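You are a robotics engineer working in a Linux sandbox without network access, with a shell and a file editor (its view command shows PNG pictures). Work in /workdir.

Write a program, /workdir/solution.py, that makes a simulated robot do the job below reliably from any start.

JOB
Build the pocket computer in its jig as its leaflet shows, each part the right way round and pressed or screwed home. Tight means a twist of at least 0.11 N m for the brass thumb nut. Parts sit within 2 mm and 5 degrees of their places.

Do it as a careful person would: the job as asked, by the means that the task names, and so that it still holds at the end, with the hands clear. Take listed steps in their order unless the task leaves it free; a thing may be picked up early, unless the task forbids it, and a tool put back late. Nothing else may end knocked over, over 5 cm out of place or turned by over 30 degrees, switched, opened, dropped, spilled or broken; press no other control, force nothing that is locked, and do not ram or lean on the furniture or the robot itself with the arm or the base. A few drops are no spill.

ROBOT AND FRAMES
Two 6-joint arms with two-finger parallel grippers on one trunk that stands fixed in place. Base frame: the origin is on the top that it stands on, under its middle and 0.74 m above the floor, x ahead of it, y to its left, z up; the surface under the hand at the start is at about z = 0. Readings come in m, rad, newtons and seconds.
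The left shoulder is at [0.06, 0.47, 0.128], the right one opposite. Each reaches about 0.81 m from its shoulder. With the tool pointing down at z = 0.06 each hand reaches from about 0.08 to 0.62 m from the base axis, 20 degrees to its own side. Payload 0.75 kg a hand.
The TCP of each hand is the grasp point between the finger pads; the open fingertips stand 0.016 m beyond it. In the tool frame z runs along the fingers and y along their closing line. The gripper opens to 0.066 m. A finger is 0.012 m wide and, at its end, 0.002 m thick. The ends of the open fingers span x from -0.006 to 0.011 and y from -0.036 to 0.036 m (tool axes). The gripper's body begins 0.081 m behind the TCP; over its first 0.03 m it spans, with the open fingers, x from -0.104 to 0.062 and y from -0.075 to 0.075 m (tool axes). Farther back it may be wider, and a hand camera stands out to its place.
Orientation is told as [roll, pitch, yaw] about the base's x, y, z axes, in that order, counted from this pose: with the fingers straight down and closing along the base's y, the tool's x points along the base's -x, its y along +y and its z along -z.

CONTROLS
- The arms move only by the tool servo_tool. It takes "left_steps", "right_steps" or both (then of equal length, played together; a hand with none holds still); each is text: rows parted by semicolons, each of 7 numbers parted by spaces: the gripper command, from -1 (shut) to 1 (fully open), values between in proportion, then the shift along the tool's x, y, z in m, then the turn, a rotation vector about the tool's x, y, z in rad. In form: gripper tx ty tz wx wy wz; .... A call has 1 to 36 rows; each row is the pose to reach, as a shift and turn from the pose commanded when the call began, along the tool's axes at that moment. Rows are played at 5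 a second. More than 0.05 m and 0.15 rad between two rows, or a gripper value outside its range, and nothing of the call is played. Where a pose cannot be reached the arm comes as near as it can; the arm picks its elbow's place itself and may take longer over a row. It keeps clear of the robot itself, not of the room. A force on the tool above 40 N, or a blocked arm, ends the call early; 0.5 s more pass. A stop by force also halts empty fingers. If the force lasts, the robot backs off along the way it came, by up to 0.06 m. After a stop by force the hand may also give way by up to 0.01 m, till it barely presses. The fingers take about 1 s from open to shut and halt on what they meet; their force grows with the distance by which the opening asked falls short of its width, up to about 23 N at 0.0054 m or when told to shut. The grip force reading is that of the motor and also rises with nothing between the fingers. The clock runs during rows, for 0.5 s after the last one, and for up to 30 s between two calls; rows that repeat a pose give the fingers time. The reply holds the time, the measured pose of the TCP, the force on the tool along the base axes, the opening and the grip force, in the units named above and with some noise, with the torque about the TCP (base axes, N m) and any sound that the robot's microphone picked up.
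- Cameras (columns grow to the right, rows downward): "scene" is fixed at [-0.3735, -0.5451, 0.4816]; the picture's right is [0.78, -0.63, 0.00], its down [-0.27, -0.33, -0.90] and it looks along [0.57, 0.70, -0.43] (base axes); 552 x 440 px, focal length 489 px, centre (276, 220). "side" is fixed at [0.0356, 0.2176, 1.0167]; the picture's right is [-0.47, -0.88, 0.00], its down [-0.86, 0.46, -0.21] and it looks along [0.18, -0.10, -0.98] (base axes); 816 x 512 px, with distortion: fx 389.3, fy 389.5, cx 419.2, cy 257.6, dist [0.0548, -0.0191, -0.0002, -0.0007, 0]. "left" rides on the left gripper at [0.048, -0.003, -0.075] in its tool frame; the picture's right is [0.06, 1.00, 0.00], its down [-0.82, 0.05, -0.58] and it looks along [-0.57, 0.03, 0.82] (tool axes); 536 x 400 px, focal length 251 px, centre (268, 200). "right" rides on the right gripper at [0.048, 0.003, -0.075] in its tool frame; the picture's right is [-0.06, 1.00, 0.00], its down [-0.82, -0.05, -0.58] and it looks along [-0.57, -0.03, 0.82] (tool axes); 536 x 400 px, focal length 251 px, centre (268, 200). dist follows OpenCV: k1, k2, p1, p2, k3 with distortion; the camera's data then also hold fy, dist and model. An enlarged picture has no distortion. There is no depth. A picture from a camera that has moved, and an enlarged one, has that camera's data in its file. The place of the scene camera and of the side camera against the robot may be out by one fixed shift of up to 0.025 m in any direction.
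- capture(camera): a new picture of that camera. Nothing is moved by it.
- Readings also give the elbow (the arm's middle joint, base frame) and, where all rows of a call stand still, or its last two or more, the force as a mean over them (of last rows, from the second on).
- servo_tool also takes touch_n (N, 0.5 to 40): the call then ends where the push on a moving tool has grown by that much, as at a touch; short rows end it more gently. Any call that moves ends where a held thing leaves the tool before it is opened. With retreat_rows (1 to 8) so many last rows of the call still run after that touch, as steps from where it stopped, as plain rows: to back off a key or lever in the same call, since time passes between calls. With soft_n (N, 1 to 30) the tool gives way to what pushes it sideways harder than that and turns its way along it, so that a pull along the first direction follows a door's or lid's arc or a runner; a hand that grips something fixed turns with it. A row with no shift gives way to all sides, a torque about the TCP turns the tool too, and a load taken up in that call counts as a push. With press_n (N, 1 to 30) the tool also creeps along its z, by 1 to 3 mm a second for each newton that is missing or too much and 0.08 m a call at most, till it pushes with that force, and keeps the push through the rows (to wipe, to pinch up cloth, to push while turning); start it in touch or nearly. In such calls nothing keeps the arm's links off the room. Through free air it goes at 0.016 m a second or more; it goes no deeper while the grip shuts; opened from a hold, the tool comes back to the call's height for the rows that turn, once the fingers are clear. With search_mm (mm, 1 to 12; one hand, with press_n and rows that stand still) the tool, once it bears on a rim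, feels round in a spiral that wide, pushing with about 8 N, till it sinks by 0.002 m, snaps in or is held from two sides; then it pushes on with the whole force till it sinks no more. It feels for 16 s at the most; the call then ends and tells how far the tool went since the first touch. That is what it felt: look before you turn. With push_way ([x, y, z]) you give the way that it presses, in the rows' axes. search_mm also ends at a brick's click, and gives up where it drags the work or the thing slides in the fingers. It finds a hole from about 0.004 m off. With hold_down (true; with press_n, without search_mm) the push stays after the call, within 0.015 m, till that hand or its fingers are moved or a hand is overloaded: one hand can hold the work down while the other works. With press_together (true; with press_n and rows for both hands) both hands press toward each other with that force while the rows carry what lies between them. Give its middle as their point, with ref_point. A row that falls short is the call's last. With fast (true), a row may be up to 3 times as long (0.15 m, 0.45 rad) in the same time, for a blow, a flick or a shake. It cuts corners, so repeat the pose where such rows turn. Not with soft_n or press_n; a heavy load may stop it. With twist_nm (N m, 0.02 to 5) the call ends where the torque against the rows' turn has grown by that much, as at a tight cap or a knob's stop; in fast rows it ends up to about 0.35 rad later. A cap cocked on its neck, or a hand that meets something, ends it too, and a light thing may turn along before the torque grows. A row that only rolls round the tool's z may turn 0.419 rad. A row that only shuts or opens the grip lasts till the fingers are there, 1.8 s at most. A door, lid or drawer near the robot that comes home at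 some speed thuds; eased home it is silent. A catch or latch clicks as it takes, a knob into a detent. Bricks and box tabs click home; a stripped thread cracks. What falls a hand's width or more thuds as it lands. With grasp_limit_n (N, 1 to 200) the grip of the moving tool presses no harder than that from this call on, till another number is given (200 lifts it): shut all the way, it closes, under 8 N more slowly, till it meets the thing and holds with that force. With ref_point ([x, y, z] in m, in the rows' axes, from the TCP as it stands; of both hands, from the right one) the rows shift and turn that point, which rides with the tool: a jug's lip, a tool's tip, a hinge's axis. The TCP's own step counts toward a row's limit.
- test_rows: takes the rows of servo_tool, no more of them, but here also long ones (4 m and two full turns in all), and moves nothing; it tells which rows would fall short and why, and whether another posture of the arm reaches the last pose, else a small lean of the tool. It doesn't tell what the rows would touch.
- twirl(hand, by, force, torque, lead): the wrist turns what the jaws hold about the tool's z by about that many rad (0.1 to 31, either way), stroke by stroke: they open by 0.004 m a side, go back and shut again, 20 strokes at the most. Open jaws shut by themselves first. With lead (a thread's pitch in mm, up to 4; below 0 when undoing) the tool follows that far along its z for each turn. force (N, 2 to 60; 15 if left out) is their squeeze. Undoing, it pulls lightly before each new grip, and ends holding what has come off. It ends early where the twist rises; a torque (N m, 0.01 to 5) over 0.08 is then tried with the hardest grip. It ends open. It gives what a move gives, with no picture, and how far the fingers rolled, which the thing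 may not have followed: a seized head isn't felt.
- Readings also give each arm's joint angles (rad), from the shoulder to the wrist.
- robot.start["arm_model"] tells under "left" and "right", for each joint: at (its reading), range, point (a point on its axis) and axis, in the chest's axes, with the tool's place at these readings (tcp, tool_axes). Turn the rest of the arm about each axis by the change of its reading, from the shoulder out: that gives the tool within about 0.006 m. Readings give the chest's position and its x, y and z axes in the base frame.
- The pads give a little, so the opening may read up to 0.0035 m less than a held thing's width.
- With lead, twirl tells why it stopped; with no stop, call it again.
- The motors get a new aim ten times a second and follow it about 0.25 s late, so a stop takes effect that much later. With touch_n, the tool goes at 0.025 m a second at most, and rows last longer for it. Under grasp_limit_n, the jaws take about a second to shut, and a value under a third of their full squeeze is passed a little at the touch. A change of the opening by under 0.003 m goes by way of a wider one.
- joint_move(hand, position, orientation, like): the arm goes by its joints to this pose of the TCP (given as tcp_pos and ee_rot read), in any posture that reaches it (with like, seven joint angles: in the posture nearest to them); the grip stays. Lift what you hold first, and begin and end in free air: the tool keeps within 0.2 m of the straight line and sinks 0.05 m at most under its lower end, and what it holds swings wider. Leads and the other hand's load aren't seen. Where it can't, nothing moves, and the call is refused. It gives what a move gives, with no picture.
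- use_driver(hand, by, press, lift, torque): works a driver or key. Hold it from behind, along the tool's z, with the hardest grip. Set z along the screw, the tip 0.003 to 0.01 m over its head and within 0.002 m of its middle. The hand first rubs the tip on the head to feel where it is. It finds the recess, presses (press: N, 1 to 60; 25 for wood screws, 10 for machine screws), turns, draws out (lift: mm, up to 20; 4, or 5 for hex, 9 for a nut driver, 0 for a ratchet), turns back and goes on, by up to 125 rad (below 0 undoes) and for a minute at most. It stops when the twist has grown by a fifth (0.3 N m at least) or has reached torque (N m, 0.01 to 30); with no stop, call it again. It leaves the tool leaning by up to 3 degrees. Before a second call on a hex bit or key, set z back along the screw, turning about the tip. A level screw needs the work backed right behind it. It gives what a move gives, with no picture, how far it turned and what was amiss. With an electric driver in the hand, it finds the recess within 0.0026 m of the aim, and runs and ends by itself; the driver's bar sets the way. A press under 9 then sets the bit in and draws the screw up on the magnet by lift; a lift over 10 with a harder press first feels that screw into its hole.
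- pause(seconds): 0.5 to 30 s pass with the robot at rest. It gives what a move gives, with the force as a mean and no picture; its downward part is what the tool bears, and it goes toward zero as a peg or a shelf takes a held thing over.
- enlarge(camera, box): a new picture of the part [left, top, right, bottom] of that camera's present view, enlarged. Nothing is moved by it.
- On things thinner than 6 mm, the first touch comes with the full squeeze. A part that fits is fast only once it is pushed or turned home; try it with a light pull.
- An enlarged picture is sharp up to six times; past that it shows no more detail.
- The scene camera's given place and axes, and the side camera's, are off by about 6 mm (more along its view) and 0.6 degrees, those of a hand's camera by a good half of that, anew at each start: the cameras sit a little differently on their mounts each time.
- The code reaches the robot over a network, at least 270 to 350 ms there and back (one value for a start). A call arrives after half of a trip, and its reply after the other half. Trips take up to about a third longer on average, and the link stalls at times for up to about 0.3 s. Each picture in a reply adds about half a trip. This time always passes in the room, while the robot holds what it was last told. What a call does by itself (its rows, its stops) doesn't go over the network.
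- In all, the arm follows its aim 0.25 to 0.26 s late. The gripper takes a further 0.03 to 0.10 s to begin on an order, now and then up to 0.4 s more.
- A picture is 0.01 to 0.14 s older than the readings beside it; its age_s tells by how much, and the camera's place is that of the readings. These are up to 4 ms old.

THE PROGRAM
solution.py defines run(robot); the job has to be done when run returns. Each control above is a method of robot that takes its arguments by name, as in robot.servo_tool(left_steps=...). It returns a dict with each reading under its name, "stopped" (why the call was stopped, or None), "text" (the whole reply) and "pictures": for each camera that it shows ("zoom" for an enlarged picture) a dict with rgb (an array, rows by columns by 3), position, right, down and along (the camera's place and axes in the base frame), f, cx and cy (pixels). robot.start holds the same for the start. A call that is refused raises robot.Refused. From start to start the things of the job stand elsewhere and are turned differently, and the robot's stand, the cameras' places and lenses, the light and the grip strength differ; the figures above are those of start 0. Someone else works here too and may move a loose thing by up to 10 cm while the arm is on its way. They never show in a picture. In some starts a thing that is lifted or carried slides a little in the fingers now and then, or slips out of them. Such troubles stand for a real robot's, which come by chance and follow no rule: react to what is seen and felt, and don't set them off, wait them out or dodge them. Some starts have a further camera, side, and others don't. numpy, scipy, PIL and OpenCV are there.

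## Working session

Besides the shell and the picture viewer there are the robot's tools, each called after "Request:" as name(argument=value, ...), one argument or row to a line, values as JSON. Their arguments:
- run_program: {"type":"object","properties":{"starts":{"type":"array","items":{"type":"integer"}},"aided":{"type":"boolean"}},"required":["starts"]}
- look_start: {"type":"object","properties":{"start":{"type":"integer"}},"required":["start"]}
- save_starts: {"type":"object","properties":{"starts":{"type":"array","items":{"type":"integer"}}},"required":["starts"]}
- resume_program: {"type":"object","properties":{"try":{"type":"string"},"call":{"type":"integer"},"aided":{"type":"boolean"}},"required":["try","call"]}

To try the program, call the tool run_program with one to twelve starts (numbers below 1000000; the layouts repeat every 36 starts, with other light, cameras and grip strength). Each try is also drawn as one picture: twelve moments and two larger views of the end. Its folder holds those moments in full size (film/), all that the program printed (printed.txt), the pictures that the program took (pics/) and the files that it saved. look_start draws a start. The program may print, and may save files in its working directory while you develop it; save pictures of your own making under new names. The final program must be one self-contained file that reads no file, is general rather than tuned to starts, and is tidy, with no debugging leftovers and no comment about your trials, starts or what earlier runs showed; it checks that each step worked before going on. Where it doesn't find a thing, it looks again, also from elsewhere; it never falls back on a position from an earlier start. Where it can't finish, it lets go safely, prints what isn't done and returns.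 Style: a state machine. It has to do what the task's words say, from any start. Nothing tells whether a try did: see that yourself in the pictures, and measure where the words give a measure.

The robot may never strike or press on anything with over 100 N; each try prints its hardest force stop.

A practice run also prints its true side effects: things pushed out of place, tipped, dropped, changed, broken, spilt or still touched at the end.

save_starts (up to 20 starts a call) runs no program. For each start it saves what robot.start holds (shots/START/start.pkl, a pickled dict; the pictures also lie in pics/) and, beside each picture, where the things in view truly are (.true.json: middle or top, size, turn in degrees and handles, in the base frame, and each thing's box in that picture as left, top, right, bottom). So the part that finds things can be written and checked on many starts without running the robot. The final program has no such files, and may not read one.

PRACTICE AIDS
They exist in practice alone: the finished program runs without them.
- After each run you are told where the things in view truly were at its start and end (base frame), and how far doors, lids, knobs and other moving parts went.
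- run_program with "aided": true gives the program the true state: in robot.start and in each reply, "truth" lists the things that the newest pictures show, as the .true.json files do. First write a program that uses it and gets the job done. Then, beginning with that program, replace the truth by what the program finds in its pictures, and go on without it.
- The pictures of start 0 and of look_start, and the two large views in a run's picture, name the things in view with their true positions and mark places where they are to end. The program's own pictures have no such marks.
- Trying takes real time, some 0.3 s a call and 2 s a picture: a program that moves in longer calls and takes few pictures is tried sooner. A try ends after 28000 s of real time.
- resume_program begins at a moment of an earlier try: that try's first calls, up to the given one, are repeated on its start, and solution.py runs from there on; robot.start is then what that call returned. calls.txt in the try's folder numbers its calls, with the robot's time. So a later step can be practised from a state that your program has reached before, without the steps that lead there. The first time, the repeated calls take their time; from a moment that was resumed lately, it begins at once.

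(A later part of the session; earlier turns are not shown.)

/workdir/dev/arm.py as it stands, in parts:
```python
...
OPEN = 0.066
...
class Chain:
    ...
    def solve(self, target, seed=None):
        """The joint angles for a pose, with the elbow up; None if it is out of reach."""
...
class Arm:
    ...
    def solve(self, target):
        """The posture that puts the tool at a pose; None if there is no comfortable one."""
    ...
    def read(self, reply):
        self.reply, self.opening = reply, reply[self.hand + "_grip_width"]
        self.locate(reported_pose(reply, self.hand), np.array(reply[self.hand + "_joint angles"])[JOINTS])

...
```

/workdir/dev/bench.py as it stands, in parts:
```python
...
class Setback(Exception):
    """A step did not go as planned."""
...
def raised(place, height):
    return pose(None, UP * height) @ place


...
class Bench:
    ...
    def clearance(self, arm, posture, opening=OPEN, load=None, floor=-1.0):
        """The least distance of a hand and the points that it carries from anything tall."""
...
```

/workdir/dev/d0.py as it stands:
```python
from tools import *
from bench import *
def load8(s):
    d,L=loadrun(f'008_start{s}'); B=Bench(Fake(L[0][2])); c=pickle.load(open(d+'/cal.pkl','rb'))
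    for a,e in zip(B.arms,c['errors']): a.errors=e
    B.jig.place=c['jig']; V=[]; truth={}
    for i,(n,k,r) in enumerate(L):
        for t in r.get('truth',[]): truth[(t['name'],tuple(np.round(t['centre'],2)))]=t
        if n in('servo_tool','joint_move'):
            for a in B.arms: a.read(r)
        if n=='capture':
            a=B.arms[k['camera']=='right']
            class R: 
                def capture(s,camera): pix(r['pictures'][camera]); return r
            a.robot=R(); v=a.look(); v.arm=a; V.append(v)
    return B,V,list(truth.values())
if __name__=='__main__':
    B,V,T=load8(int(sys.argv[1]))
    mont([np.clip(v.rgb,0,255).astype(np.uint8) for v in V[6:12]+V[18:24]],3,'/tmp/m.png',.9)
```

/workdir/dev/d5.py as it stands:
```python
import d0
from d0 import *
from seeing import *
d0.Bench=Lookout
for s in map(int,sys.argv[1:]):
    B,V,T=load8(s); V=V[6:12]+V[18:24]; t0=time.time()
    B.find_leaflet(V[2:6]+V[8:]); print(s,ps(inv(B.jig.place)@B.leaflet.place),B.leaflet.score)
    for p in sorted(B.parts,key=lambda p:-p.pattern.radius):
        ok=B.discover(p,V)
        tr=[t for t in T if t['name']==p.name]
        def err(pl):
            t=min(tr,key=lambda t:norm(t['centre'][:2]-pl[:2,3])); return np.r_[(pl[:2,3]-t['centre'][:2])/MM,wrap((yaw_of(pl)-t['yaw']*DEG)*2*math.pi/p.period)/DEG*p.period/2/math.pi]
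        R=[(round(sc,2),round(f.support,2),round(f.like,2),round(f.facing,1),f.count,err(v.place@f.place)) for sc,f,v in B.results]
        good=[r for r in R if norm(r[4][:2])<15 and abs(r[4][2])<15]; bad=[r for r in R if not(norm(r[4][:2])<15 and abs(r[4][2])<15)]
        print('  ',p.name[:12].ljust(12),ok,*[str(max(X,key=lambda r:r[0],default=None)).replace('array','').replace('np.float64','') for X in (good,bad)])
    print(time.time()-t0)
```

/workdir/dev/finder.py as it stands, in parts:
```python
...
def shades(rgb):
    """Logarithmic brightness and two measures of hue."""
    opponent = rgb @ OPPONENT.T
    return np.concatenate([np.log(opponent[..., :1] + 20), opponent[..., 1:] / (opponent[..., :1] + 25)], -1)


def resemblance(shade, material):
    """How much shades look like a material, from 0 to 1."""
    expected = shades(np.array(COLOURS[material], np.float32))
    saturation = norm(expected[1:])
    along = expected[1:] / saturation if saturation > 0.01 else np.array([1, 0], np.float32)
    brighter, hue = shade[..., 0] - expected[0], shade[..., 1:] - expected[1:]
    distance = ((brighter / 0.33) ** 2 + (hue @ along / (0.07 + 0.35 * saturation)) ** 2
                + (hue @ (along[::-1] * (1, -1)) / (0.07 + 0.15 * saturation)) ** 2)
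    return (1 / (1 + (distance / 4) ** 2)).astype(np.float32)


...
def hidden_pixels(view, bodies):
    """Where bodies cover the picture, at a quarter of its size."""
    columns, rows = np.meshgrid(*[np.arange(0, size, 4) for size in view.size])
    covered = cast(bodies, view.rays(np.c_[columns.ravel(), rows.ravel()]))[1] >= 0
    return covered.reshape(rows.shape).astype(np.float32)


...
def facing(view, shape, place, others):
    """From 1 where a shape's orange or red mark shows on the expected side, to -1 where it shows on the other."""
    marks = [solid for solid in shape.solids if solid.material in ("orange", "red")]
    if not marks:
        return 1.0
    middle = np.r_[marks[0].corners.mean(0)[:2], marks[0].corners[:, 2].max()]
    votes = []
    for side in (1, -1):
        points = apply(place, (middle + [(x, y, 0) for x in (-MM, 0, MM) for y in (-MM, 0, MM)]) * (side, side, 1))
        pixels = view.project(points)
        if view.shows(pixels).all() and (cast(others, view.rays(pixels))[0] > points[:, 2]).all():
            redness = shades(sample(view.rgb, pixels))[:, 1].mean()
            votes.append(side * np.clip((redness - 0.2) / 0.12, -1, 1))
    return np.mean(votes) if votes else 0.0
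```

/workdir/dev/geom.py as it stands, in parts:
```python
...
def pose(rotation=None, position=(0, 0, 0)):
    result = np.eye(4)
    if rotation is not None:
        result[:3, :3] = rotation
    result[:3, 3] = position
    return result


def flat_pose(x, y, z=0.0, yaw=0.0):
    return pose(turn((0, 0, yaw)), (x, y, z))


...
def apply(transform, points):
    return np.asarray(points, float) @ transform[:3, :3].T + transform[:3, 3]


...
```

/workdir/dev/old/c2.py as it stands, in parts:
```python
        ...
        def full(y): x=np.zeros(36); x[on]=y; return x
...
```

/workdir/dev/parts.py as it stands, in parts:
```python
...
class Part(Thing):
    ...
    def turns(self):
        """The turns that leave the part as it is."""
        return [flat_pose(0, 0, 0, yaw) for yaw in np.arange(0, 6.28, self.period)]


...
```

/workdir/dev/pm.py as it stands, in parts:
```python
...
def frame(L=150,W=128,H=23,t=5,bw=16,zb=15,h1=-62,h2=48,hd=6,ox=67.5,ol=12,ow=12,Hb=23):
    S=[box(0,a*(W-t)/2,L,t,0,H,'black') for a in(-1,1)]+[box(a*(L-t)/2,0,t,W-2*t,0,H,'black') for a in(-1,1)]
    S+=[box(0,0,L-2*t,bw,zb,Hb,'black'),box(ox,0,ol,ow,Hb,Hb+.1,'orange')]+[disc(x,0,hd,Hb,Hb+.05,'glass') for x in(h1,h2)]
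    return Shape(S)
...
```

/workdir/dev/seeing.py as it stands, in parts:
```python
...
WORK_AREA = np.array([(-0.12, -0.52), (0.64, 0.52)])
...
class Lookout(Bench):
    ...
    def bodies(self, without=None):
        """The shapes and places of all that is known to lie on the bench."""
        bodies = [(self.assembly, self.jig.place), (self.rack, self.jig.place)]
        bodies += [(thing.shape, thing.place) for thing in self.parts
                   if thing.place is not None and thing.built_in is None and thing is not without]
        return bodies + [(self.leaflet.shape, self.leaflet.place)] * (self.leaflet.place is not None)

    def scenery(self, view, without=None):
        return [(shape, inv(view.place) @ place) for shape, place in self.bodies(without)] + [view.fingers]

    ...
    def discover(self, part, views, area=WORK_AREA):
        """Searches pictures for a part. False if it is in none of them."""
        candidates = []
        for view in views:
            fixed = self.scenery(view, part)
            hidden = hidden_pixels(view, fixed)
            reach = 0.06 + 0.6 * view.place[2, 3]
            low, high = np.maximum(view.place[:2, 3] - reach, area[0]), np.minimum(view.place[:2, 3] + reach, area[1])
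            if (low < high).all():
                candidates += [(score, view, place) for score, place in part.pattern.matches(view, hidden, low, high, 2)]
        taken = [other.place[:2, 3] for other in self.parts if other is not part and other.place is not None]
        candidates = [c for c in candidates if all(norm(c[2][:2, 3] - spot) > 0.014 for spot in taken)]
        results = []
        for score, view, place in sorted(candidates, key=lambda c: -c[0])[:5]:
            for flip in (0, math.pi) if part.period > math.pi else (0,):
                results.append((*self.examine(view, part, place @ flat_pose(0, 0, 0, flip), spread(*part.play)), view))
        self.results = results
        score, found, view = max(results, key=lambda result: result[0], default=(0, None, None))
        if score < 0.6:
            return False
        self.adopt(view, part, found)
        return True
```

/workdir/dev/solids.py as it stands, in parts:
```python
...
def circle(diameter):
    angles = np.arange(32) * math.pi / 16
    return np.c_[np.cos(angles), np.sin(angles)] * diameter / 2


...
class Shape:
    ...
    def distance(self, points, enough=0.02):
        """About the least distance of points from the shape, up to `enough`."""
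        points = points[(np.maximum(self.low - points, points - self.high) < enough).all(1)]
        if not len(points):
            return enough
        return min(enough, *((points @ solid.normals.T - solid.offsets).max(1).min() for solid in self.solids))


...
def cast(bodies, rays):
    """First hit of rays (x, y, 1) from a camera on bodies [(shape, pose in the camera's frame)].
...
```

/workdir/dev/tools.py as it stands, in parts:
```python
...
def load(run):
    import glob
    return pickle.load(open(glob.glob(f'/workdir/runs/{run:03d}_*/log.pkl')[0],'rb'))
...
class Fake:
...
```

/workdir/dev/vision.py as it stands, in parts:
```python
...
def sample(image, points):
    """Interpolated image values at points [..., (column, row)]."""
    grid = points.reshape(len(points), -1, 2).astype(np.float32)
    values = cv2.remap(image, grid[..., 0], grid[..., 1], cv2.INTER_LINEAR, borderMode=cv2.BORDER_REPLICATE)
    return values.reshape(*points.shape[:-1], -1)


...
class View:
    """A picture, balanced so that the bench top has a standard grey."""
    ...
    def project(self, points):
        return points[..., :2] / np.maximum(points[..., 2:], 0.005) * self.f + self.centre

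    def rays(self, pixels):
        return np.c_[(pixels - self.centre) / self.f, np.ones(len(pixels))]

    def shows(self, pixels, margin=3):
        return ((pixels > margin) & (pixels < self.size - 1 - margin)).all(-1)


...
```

View /tmp/m.png

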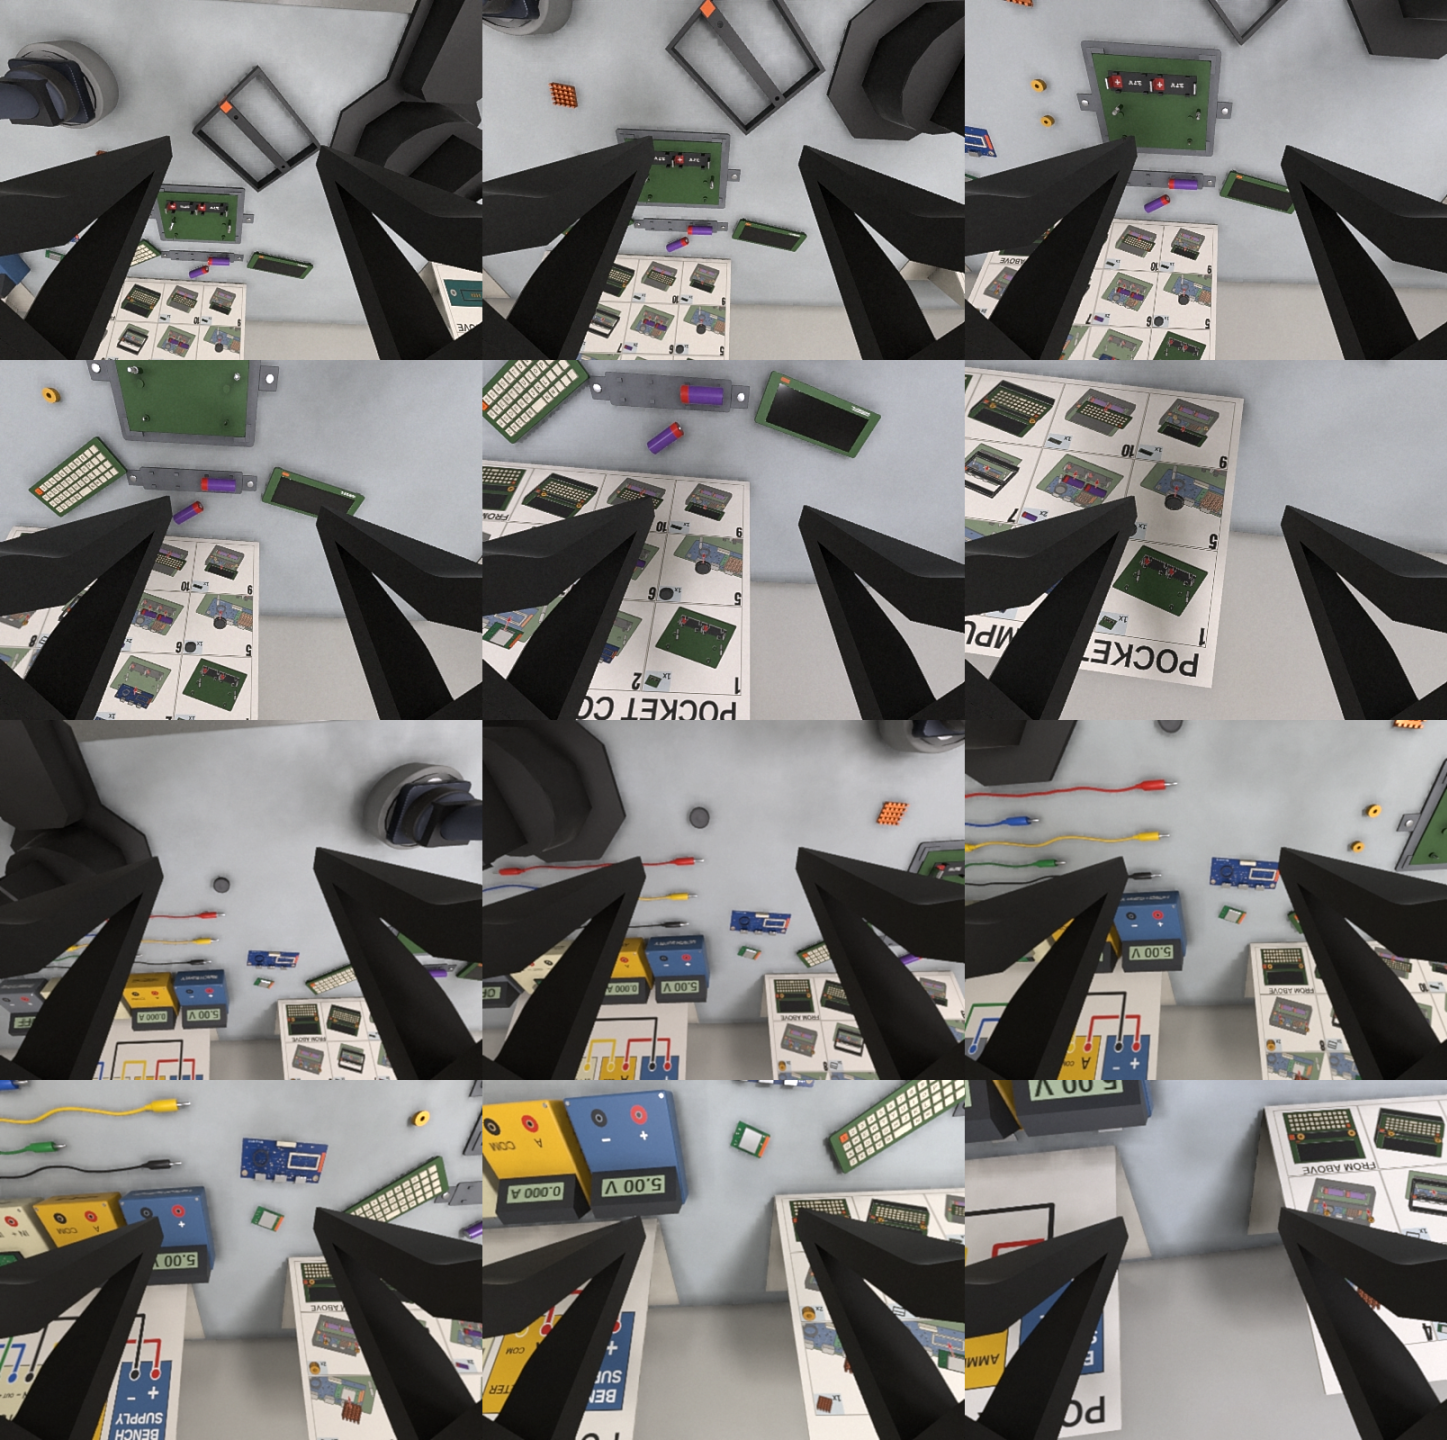

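```bash
cd /workdir/dev; python - <<'E'
s=open('seeing.py').read()
s=s.replace('''            fixed = self.scenery(view, part)
            hidden = hidden_pixels(view, fixed)
''','''            hidden = hidden_pixels(view, [body for body in self.scenery(view, part) if body[0] is not self.rack])
''')
open('seeing.py','w').write(s)
E
sed -i 's/r\[4\]/r[5]/g' d5.py
python d5.py 0 1 4 > /tmp/a.txt & python d5.py 14 21 30 > /tmp/b.txt; wait; cat /tmp/a.txt /tmp/b.txt | sed 's/np.float32//g' | tr -d '()[]' | tr -s ' '| sort -s -k1,1 | cut -c1-130
```

```text
 brass thumb True 0.83, 0.82, 0.83, 1.0, 17, 3.81, 3.37, -1. None
 brass thumb True 0.82, 0.81, 0.82, 1.0, 21, 3.85, 2.19, -1. 0.52, 0.33, 0.8, 1.0, 12, -29.53, -292.26, -1. 
 brass thumb True 0.83, 0.79, 0.87, 1.0, 14, 3.49, 4.02, 3. 0.44, 0.25, 0.77, 1.0, 16, 157.91, -210.03, -2. 
 brass thumb True 0.81, 0.75, 0.88, 1.0, 12, 3.35, 4.08, -2. 0.44, 0.25, 0.77, 1.0, 16, 157.91, -210.03, -2. 
 brass thumb True 0.78, 0.75, 0.8, 1.0, 12, -7.64, 1.63, -3. 0.51, 0.33, 0.8, 1.0, 18, -32.37, -316. , -3. 
 brass thumb True 0.75, 0.71, 0.79, 1.0, 17, -7.15, 3.06, 3. 0.51, 0.33, 0.8, 1.0, 18, -32.37, -316. , -3. 
 brass thumb True 0.84, 0.8, 0.89, 1.0, 15, 5.61, -0.66, 3. None
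 brass thumb True 0.83, 0.85, 0.82, 1.0, 13, 5.56, 0.74, 3. 0.49, 0.32, 0.76, 1.0, 22, 34.23, -93.45, 3. 
 brass thumb True 0.91, 0.93, 0.89, 1.0, 15, 6.95, 3.41, -3. None
 brass thumb True 0.73, 0.74, 0.72, 1.0, 19, 7.75, -0.15, 2. 0.53, 0.35, 0.79, 1.0, 17, 106.51, -226.23, -3. 
 brass thumb True 0.79, 0.76, 0.81, 1.0, 21, 3.04, -0.44, 0. None
 brass thumb True 0.74, 0.68, 0.8, 1.0, 19, 4.21, -0.2 , 2. 0.53, 0.35, 0.8, 1.0, 20, -38.7, -274.3, 2. 
 copper heat True 0.92, 0.94, 0.91, 1.0, 63, 3.16, 0.96, 0.16 0.27, 0.16, 0.45, 1.0, 68, 105.57, -8.62, -14.42
 copper heat True 0.88, 0.79, 0.98, 1.0, 29, 3.34, 3.6 , 0.91 None
 copper heat True 0.9, 0.83, 0.96, 1.0, 18, -7.02, 4.29, 1.05 0.29, 0.19, 0.46, 1.0, 27, -171.72, 90.04, 35.29
 copper heat True 0.79, 0.66, 0.94, 1.0, 32, 6.58, -0.51, -2.3 0.28, 0.17, 0.47, 1.0, 24, -184.06, -217.9 , 18.13
 copper heat True 0.92, 0.9, 0.93, 1.0, 21, 6.52, 1.64, -1.37 0.0, 0.0, 0.49, 1.0, 5, -132.99, -352.17, -14.48
 copper heat True 0.85, 0.79, 0.9, 1.0, 48, 3.37, -0.07, -0.7 0.44, 0.33, 0.59, 1.0, 48, 446.78, 575.61, 31.56
 keyboard uni True 0.93, 0.99, 0.88, 1.0, 135, 5.14, 2.43, 0.26 0.55, 0.99, 0.85, -1.0, 128, 5.01, 2.61, -179.79
 keyboard uni True 0.95, 1.0, 0.9, 1.0, 151, 6.69, 2.93, 0.51 0.57, 1.0, 0.89, -1.0, 158, 5.59, 2.81, -179.47
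 keyboard uni True 0.9, 0.94, 0.86, 1.0, 157, -6.29, 5.1 , 0.47 0.53, 0.97, 0.8, -1.0, 156, -6.84, 3.96, -179.41
 keyboard uni True 0.93, 1.0, 0.87, 1.0, 165, 5.83, -0.55, 0.26 0.55, 0.99, 0.85, -1.0, 150, 5.16, -0.82, -179.82
 keyboard uni True 0.91, 1.0, 0.83, 1.0, 143, 8.13, 0.04, -0.06 0.53, 1.0, 0.78, -1.0, 144, 8.49, -0.86, -179.89
 keyboard uni True 0.95, 1.0, 0.9, 1.0, 113, 5.1 , 3.82, 0.33 0.55, 0.99, 0.84, -1.0, 106, 4.98, 3.19, -179.57
 lithium cell True 0.85, 1.0, 0.89, 0.5, 17, 2.61, 3.65, 0.58 0.38, 0.64, 0.45, -0.5, 14, 2.51, 3.82, 179.41
 lithium cell True 0.88, 1.0, 0.95, 0.5, 14, 2.03, 5.31, 2.28 0.21, 0.15, 0.65, -0.6, 20, 3.01, 10.47, 177.33
 lithium cell True 0.96, 1.0, 0.91, 1.0, 16, -0.82, 1.81, -3.12 0.41, 1.0, 0.74, -1.0, 8, -1.14, 1.98, 176.21
 lithium cell True 0.88, 1.0, 0.88, 0.7, 23, -3.82, 6.94, 0.76 0.6, 0.59, 0.77, 0.5, 22, -4.18, 4.5 , 15.76
 lithium cell True 0.82, 0.95, 0.87, 0.5, 22, -9.84, 3.22, 0.9 0.39, 0.56, 0.5, -0.3, 16, -15.99, 2.21, 178.08
 lithium cell True 0.81, 1.0, 0.87, 0.4, 14, -10.72, 2.54, 0.36 0.39, 0.56, 0.5, -0.3, 16, -15.99, 2.21, 178.08
 lithium cell True 0.82, 1.0, 0.88, 0.4, 13, 4.46, -3.49, -6.47 0.28, 0.4, 0.44, -0.7, 25, 5.9 , 0.32, 178.77
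 lithium cell True 0.76, 0.83, 0.8, 0.7, 23, 6.16, -0.2 , -0.3 0.29, 0.31, 0.41, 0.0, 16, 40.12, 164.52, 3.31
 lithium cell True 0.84, 1.0, 0.9, 0.4, 18, 9.17, -0.42, -0.28 0.4, 0.68, 0.45, -0.4, 19, 8.88, -0.82, 179.96
 lithium cell True 0.76, 0.87, 0.82, 0.5, 15, 6.5 , -2.93, -1.94 0.47, 0.43, 0.52, 1.0, 23, -29.47, 21.7 , -177.44
 lithium cell True 0.82, 1.0, 0.88, 0.4, 19, 2.66, 0.98, 2.14 0.41, 0.67, 0.49, -0.4, 18, 2.53, 1.43, -177.84
 lithium cell True 0.79, 0.89, 0.91, 0.4, 18, 2.78, 0.31, -5.3 0.36, 0.5, 0.48, -0.3, 12, 0.79, 0.08, 174.94
 main board True 0.81, 0.88, 0.74, 1.0, 89, 6.72, 4.17, 0.4 0.27, 0.28, 0.4, 0.0, 72, -6.94, -44.57, -10.95
 main board True 0.79, 0.87, 0.71, 1.0, 117, 4.07, 3.73, 0.87 0.29, 0.35, 0.38, 0.0, 55, -18.59, -41.26, -12.32
 main board True 0.78, 0.89, 0.68, 1.0, 97, -7.02, 2.87, -0.12 0.25, 0.21, 0.47, 0.0, 57, 42.13, -20.66, 171.11
 main board True 0.8, 0.98, 0.66, 1.0, 43, 7.35, 1.4 , -0.91 0.27, 0.25, 0.46, 0.0, 68, -15.39, -42.78, 178.78
 main board True 0.71, 0.84, 0.65, 0.8, 70, 5.67, 4.57, 0.01 0.28, 0.37, 0.39, -0.3, 78, 2.57, 5.59, 179.97
 main board True 0.84, 0.97, 0.73, 1.0, 71, 3.66, -1.46, -0.11 0.31, 0.21, 0.45, 1.0, 148, 3.54, 6.74, 172.11
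 middle frame True 0.95, 0.98, 0.93, 1.0, 297, 1.25, 1.81, 0.22 0.48, 0.89, 0.73, -1.0, 233, 1.6 , 1.84, -179.68
 middle frame True 0.93, 0.92, 0.93, 1.0, 280, -1.62, 3.73, 0.24 0.49, 0.88, 0.76, -1.0, 281, -1.64, 3.66, -179.75
 middle frame True 0.96, 0.98, 0.95, 1.0, 275, -8.63, 2.35, 0.77 0.48, 0.85, 0.74, -1.0, 279, -7.61, 2.54, -179.18
 middle frame True 0.94, 0.96, 0.92, 1.0, 288, 7.12, -0.4 , -0.27 0.49, 0.91, 0.75, -1.0, 194, 7.65, 0.55, 179.73
 middle frame True 0.97, 1.0, 0.94, 1.0, 256, 7.03, 1.72, 0.22 0.52, 0.95, 0.79, -1.0, 258, 7.04, 1.7 , -179.76
 middle frame True 0.92, 0.94, 0.91, 1.0, 233, 3.26, 1.73, -0.42 0.54, 0.93, 0.87, -1.0, 218, 3.17, 1.61, 179.59
 processor mo True 0.94, 1.0, 0.89, 1.0, 78, 7.44, 4.74, 0.12 0.38, 0.66, 0.62, -1.0, 79, 7.41, 4.67, -179.7 
 processor mo True 0.9, 1.0, 0.82, 1.0, 71, 2.53, 2.99, 0.41 0.38, 0.69, 0.58, -1.0, 70, 2.42, 2.93, -179.44
 processor mo True 0.88, 0.94, 0.82, 1.0, 34, -7.39, 2.78, 1.37 0.36, 0.25, 0.51, 1.0, 63, 32.03, 14.54, 179.63
 processor mo True 0.89, 0.97, 0.82, 1.0, 29, 5.84, 0.73, -0.65 0.35, 0.3, 0.62, 0.0, 33, -3.21, -31.43, 174. 
 processor mo True 0.89, 0.96, 0.82, 1.0, 27, 6.1 , -0.39, 1.34 0.37, 0.31, 0.67, 0.0, 29, 18.34, 29.75, 178.25
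 processor mo True 0.94, 1.0, 0.89, 1.0, 59, 3.38, -0.74, -0.7 0.38, 0.64, 0.62, -1.0, 58, 3.27, -0.79, 179.03
 round speake True 1.0, 1.0, 0.99, 1.0, 13, 6.2 , 1.16, 5. 0.69, 0.5, 0.95, 1.0, 12, 264.71, 388.95, 5. 
 round speake True 0.99, 1.0, 0.99, 1.0, 19, 2.21, 3.51, -2. 0.5, 0.26, 0.95, 1.0, 27, -3.83, 138.83, -2. 
 round speake True 0.99, 1.0, 0.98, 1.0, 19, -7.28, 2.32, -7. 0.44, 0.2, 0.96, 1.0, 25, -195.54, 154.37, -7. 
 round speake True 0.99, 1.0, 0.98, 1.0, 15, 6.46, 0.24, 6. 0.51, 0.27, 0.96, 1.0, 22, -172.89, 334.54, 6. 
 round speake True 0.98, 1.0, 0.96, 1.0, 17, 6.69, 1.04, -3. 0.6, 0.37, 0.97, 1.0, 27, -239.13, 186.39, -3. 
 round speake True 0.99, 1.0, 0.98, 1.0, 13, 4.31, 0.43, 5. 0.61, 0.4, 0.93, 1.0, 25, -282.04, 235.96, 5. 
 screen unit True 0.94, 0.97, 0.91, 1.0, 170, 1.52, 4.13, 0.7 0.84, 0.84, 0.85, 1.0, 100, 5.79, 3.02, -179.21
 screen unit True 0.93, 0.98, 0.89, 1.0, 172, -0.9 , 6.74, 1.12 0.55, 0.57, 0.84, 0.0, 161, 1.9 , 6.92, -177.37
 screen unit True 0.92, 0.95, 0.89, 1.0, 177, -8.14, 3.49, 0.24 0.52, 0.57, 0.74, 0.0, 178, -5.69, 3.44, -179.46
 screen unit True 0.95, 0.99, 0.91, 1.0, 168, 8.23, 1.53, 0.06 0.64, 0.76, 0.85, 0.0, 167, 11.99, 3.68, 179.96
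 screen unit True 0.92, 0.98, 0.88, 0.9, 114, 8.04, 2.95, -0.38 0.64, 0.76, 0.84, 0.0, 116, 10.07, -0.41, 179.72
 screen unit True 0.92, 0.97, 0.88, 1.0, 172, 3.85, -0.09, 0.37 0.58, 0.63, 0.82, 0.0, 164, 7.69, -0.03, -179.67
0 97.97 227.43 0. 0. 0. -2. 206.7708007991314
1 14. 220.37 0. 0. 0. 1.5 187.11671829223633
14 -52.13 218.54 0. 0. 0. 6.5 149.782957136631
21 -36. 231.53 0. 0. 0. 1.25 185.2905385196209
30 -6. 228. 0. 0. 0. -2. 184.33345779776573
33.591747522354126
33.88581371307373
34.3105845451355
34.40231513977051
34.46186304092407
35.119056701660156
4 0. 228. 0. 0. 0. 1.5 221.92352265119553
```

```bash
cd /workdir/dev; python - <<'E'
s=open('finder.py').read()
a=s.index("    votes = []"); b=s.index("    return np.mean(votes)")
s=s[:a]+'''    patch = middle + np.array([(x, y, 0) for x in range(-3, 4) for y in range(-3, 4)]) * MM
    votes = []
    for side in (1, -1):
        points = apply(place, patch * (side, side, 1))
        pixels = view.project(points)
        if view.shows(pixels).all() and (cast(others, view.rays(pixels))[0] > points[:, 2]).all():
            rgb = sample(view.rgb, pixels)
            redness = np.percentile((rgb[:, 0] - rgb[:, 2]) / (rgb.mean(1) + 25), 85)
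            votes.append(side * np.clip((redness - 0.42) / 0.12, -1, 1))
'''+s[b:]
open('finder.py','w').write(s)
E
cat > planner.py <<'E'
from seeing import *

# ---------------------------------------------------------------------------- choosing hand and hold

CARRY_HEIGHT = 0.065
FINGER_MARGIN = 0.005


class Move:
    """One hand's way of taking a part from one place to another."""

    def __init__(self, arm, hold, source, target, cost):
        self.arm, self.hold, self.source, self.target, self.cost = arm, hold, source, target, cost


def finger_points(opening):
    """Points on the outside of both fingers, in the tool's frame."""
    return np.array([(x, side * (opening / MM / 2 + y), 16 - h) for side in SIDES for h in (0, 4, 8, 14, 20, 28, 40)
                     for x in (-1.3 - 0.35 * h, 3.7, 8.7 + 0.19 * h) for y in (0, 1.7 + 0.465 * h)]) * MM


def ready_opening(hold):
    return min(hold.width + 2 * FINGER_MARGIN, OPEN)


class Planner(Lookout):

    def reach_cost(self, arm, hold, place):
        """How awkward it is for an arm to hold a part at a place and to lift it from there."""
        tool = place @ hold.tool
        posture = arm.solve(tool)
        above = None if posture is None else arm.solve(raised(tool, CARRY_HEIGHT + 0.015 - place[2, 3]))
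        if above is None or max(abs(posture[5]), abs(above[5])) > 2.9:
            return math.inf
        room = min(self.clearance(arm, each, ready_opening(hold)) for each in (posture, above))
        if room < -0.004:
            return math.inf
        return (max(0.02 - room, 0) / 0.008) ** 2 + (max(0.8 - above[2], 0) / 0.25) ** 2

    def crowd_cost(self, part, hold, place):
        """How near the open fingers come to the part's neighbours."""
        points = apply(place @ hold.tool, finger_points(ready_opening(hold)))
        gap = min(shape.distance(apply(inv(at), points), 0.005) for shape, at in self.bodies(part))
        return ((0.005 - gap) / 0.002) ** 2

    def take_cost(self, arm, part, hold, place):
        cost = self.reach_cost(arm, hold, place)
        return cost + self.crowd_cost(part, hold, place) if cost < math.inf else cost

    def seat_of(self, part):
        return self.jig.place @ part.seat

    def takes(self, part, arm, hold, place):
        """The cheapest way of taking a part that lies at a place with a hold: its cost and the part's pose."""
        return min(((self.take_cost(arm, part, hold, place @ twist), place @ twist) for twist in part.turns()),
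                   key=lambda option: option[0])

    def plan(self, part, views):
        """The next move of a part: to its seat, or else to a free spot from which it can go there."""
        seat = self.seat_of(part)
        endings = [(hold.cost + self.reach_cost(arm, hold, seat), arm, hold) for arm in self.arms for hold in part.holds]
        endings = sorted((ending for ending in endings if ending[0] < math.inf), key=lambda ending: ending[0])
        best = Move(None, None, None, None, math.inf)
        for cost, arm, hold in endings:
            if cost < best.cost:
                take, source = self.takes(part, arm, hold, part.place)
                if cost + take < best.cost:
                    best = Move(arm, hold, source, seat, cost + take)
        if best.cost > RELAY_COST + endings[0][0]:
            best = self.plan_relay(part, endings, views, best)
        if best.arm is None:
            raise Setback(f"no hand can take the {part.name}")
        return best

    def plan_relay(self, part, endings, views, best):
        starts = []
        for arm in self.arms:
            for hold in part.holds:
                cost, source = self.takes(part, arm, hold, part.place)
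                starts.append((cost + 0.3 * hold.cost, arm, hold, source))
        starts = sorted((start for start in starts if start[0] < math.inf), key=lambda start: start[0])[:6]
        if not starts:
            return best
        floor = RELAY_COST + starts[0][0] + endings[0][0]
        for spot_cost, spot in self.free_spots(part, views, starts[0][1], endings[0][1]):
            if floor + spot_cost > best.cost - 0.2:
                break
            first = min(((cost + self.take_cost(arm, part, hold, spot), arm, hold, source)
                         for cost, arm, hold, source in starts), key=lambda option: option[0])
            if first[0] < math.inf:
                second = min(cost + self.take_cost(arm, part, hold, spot) for cost, arm, hold in endings[:6])
                total = RELAY_COST + spot_cost + first[0] + second
                if total < best.cost:
                    best = Move(*first[1:], spot, total)
        return best

    def free_spots(self, part, views, giver, taker, count=150):
        """Poses on the bench where a part would lie clear of everything, those in easy reach first."""
        cell = 0.004
        x, y = np.meshgrid(*[np.arange(low, high, cell) for low, high in WORK_AREA.T])
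        floor = np.dstack([x, y, np.zeros_like(x)])
        bare = np.zeros(x.shape, bool)
        for view in views:
            seen = apply(inv(view.place), floor)
            pixels = view.project(seen)
            shade = shades(sample(view.rgb, pixels))
            bare |= (view.shows(pixels) & (norm(seen, axis=2) < 1.35 * view.place[2, 3]) & (shade[..., 0] > 4.95)
                     & (norm(shade[..., 1:], axis=2) < 0.08))
        bare = bare.astype(np.uint8)
        for shape, place in self.bodies(part):
            outline = cv2.convexHull(np.rint((apply(place, shape.corners)[:, :2] - WORK_AREA[0]) / cell).astype(np.int32))
            cv2.fillConvexPoly(bare, outline, 0)
        cv2.circle(bare, np.rint(-WORK_AREA[0] / cell).astype(int).tolist(), int(0.05 / cell), 0, -1)
        room = cv2.distanceTransform(bare, cv2.DIST_L2, 5) * cell
        footprint = np.array([(a, b, 0) for a in np.linspace(part.shape.low[0], part.shape.high[0], 9)
                              for b in np.linspace(part.shape.low[1], part.shape.high[1], 7)])
        centres = floor[::3, ::3][room[::3, ::3] > 0.015]
        stretch = np.max([norm(centres[:, :2] - arm.chain.points[0, :2], axis=1) for arm in (giver, taker)], 0)
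        spots = []
        for yaw in np.arange(12) * 30 * DEG:
            points = centres[:, None] + apply(flat_pose(0, 0, 0, yaw), footprint)
            gap = sample(room, (points[..., :2] - WORK_AREA[0]) / cell)[..., 0].min(1)
            cost = (np.maximum(0.025 - gap, 0) / 0.012) ** 2 + (np.maximum(stretch - 0.5, 0) / 0.08) ** 2
            spots += [(c, flat_pose(*centre, yaw)) for c, centre in zip(cost[gap > 0.007], centres[gap > 0.007])]
        np.random.default_rng(0).shuffle(spots)
        return sorted(spots, key=lambda spot: spot[0])[:count]


RELAY_COST = 2.5
E
cat > d6.py <<'E'
import d0,json
from d0 import *
from planner import *
def truthbench(s):
    d=pickle.load(open(f'/workdir/shots/{s}/start.pkl','rb')); T={}
    for f in glob.glob(f'/workdir/shots/{s}/pics/*.true.json'):
        for t in json.load(open(f))['things']: T[(t['name'],tuple(t['centre']))]=t
    T=list(T.values()); B=Planner(Fake(d))
    sh=[t for t in T if t['name']=='back shell']
    B.jig.place=flat_pose(*(sh[0]['centre'][:2] if sh else (.245 if s!=14 else .195,0)),0,-90*DEG)
    lf=[t for t in T if t['name']=='pocket computer leaflet']
    B.leaflet.place=flat_pose(*lf[0]['centre'][:2],0,lf[0]['yaw']*DEG)@flat_pose(0,-.0995) if lf else B.jig.place@flat_pose(0,.22)
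    for p in B.parts:
        t=[t for t in T if t['name']==p.name and not t.get('used')]
        if t: t[0]['used']=1; p.place=flat_pose(*t[0]['centre'][:2],max(t[0]['centre'][2]-.009,0)*('cell' in p.name),t[0]['yaw']*DEG)
    return B
class Wide(View):
    def __init__(s):
        im=np.full((400,400,3),180,np.uint8); View.__init__(s,dict(rgb=im,f=1000,cx=200,cy=200),np.array([180.]*3)); s.place=pose(np.diag([1.,-1,-1]),(.25,0,3))
if __name__=='__main__':
  for s in map(int,sys.argv[1:]):
    B=truthbench(s); t0=time.time(); o=[]
    for p in B.parts:
        if p.place is None: o.append('?'); continue
        txt=p.name.split()[-1][:4]+':'
        for k in range(3):
            try: m=B.plan(p,[Wide()])
            except Setback as e: txt+='FAIL'; break
            txt+=m.arm.hand[0].upper()+(f'{m.hold.tilt}' if m.hold.tilt else '')+(f'[{m.cost:.1f}]' if m.cost>1.5 else '')
            if np.allclose(m.target,B.seat_of(p)): break
            p.place=m.target; txt+=f'>({m.target[0,3]:.2f},{m.target[1,3]:.2f})'
        p.built_in=p.seat; o.append(txt)
    print(s,B.jig.place[:2,3],' '.join(o),f'{time.time()-t0:.0f}s',flush=True)
E
python d6.py $(seq 0 2 35) > /tmp/a.txt 2>&1 & python d6.py $(seq 1 2 35) > /tmp/b.txt 2>&1; wait; cat /tmp/a.txt /tmp/b.txt | sort -n
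```

```text
0 [0.24 0.15] boar:R[2.7]>(0.12,-0.06)L modu:R[2.6]>(0.18,-0.03)L sink:L spea:R[2.5]>(0.14,0.01)L cell:L cell:L fram:L nut:L nut:L unit:L unit:L-10 10s
1 [0.24 0.  ] boar:R modu:R sink:R spea:R cell:L10 cell:L fram:L nut:R nut:R unit:L unit:R 1s
2 [0.24 0.  ] boar:R modu:R sink:R spea:R cell:L cell:L fram:L nut:R nut:R unit:L unit:R 1s
3 [0.24 0.1 ] boar:R10 modu:R[2.7]>(0.10,0.02)L sink:L-10[2.0] spea:R10 cell:L cell:L10[1.8] fram:L nut:L nut:R unit:L unit:R10 3s
4 [0.24 0.  ] boar:R modu:R sink:R spea:R cell:FAIL cell:L10[1.8] fram:L nut:R nut:R unit:L unit:R 2s
5 [0.24 0.  ] boar:R modu:R sink:R spea:R cell:R cell:FAIL fram:L nut:R nut:R unit:L unit:R 2s
6 [0.24 0.  ] boar:R modu:R sink:R spea:R cell:L cell:L fram:L nut:R nut:R unit:L unit:R 2s
7 [0.24 0.  ] boar:R modu:L sink:R spea:R cell:R-10 cell:R fram:L nut:R nut:R unit:L unit:R10 2s
8 [0.24 0.  ] boar:R modu:L sink:R10 spea:R cell:L10 cell:R fram:L nut:R nut:R unit:L unit:R 2s
9 [0.24 0.  ] boar:R modu:R sink:R spea:R cell:R cell:R fram:L nut:R nut:R unit:L unit:R 2s
10 [0.24 0.  ] boar:R modu:R sink:R spea:R cell:L-10[2.8] cell:L fram:L nut:R nut:R unit:L unit:R 2s
11 [0.24 0.  ] boar:R modu:R sink:R spea:R cell:L[3.2] cell:L fram:L nut:R nut:R unit:L unit:R 2s
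12 [0.24 0.  ] boar:R modu:R sink:R spea:R cell:L cell:R fram:L nut:R nut:L10 unit:L unit:R 2s
13 [0.24 0.  ] boar:R modu:R sink:R spea:R cell:R cell:L fram:L nut:R nut:R unit:L unit:R 1s
14 [0.2 0. ] boar:R modu:R sink:R spea:R cell:R[4.9] cell:R fram:L nut:R nut:R unit:L unit:R 2s
15 [0.24 0.  ] boar:R modu:R sink:R spea:R cell:L cell:R-10[2.8] fram:L nut:R10[1.7] nut:R unit:L unit:R 3s
16 [0.24 0.  ] boar:R modu:L sink:R spea:R cell:L cell:L fram:L nut:R nut:R unit:L unit:R 2s
17 [0.24 0.  ] boar:R modu:R sink:R spea:R cell:R cell:L fram:L nut:R nut:R unit:L unit:R 2s
18 [0.24 0.  ] boar:R modu:R sink:R spea:R cell:R-10 cell:R fram:L nut:L nut:R unit:L unit:R 2s
19 [0.24 0.  ] boar:R modu:L sink:R spea:R cell:L cell:R-10 fram:L nut:R nut:R unit:L unit:R 2s
20 [0.24 0.  ] boar:R modu:L sink:R spea:R cell:R-10[1.5] cell:R fram:L nut:R nut:R unit:L unit:R 2s
21 [0.24 0.  ] boar:R modu:FAIL sink:L spea:R cell:R cell:R fram:L nut:R nut:R unit:L unit:R 2s
22 [0.24 0.  ] boar:R modu:R sink:R spea:R cell:R cell:R fram:L nut:R nut:R unit:L unit:R 1s
23 [0.24 0.  ] boar:R modu:R sink:R spea:R cell:L cell:R fram:L nut:R nut:R unit:L unit:R 2s
24 [0.24 0.  ] boar:R modu:R sink:R spea:R cell:R-10 cell:R fram:L nut:R nut:R unit:L unit:R 2s
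25 [0.24 0.  ] boar:R modu:R sink:R spea:R cell:L cell:R fram:L nut:R nut:R unit:L unit:R 2s
26 [0.24 0.  ] boar:R modu:R sink:L spea:R cell:R cell:R fram:L nut:R nut:L unit:L unit:R 1s
27 [0.24 0.  ] boar:R modu:R sink:R spea:R cell:R cell:R fram:L nut:R nut:L unit:L unit:R 2s
28 [0.24 0.1 ] boar:R10 modu:R[2.5]>(0.11,-0.04)L sink:L10 spea:L cell:L cell:L fram:L nut:R[2.5]>(0.13,0.01)L nut:R unit:L unit:R10 7s
29 [0.24 0.05] boar:R modu:R[2.5]>(0.12,-0.00)L sink:L-10 spea:R cell:L cell:L[12.3] fram:L nut:R10[1.6] nut:R unit:L unit:R 3s
30 [0.2 0.1] boar:R10 modu:R10[3.5]>(-0.12,-0.02)L10 sink:L spea:R cell:L cell:L fram:L nut:L10 nut:L unit:L unit:R-10 5s
31 [0.24 0.1 ] boar:L modu:R[2.5]>(0.11,0.02)L sink:R[2.5]>(0.12,-0.00)L spea:R10 cell:L cell:L fram:L nut:L10 nut:R unit:L unit:R10 5s
32 [0.24 0.  ] boar:R modu:R10 sink:L spea:R cell:L20[12.3] cell:R10[2.0] fram:L nut:R nut:R unit:L unit:R 2s
33 [0.24 0.  ] boar:R modu:R sink:R spea:R cell:L cell:L[4.1] fram:L nut:R nut:R unit:L unit:R 2s
34 [0.24 0.05] boar:L modu:R[2.5]>(0.11,-0.02)L sink:R10 spea:R cell:L20[2.8] cell:R fram:L nut:L10 nut:R unit:L unit:R 3s
35 [0.24 0.  ] boar:R modu:L sink:R spea:R cell:L cell:R fram:L nut:R nut:L unit:L unit:R 1s
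```

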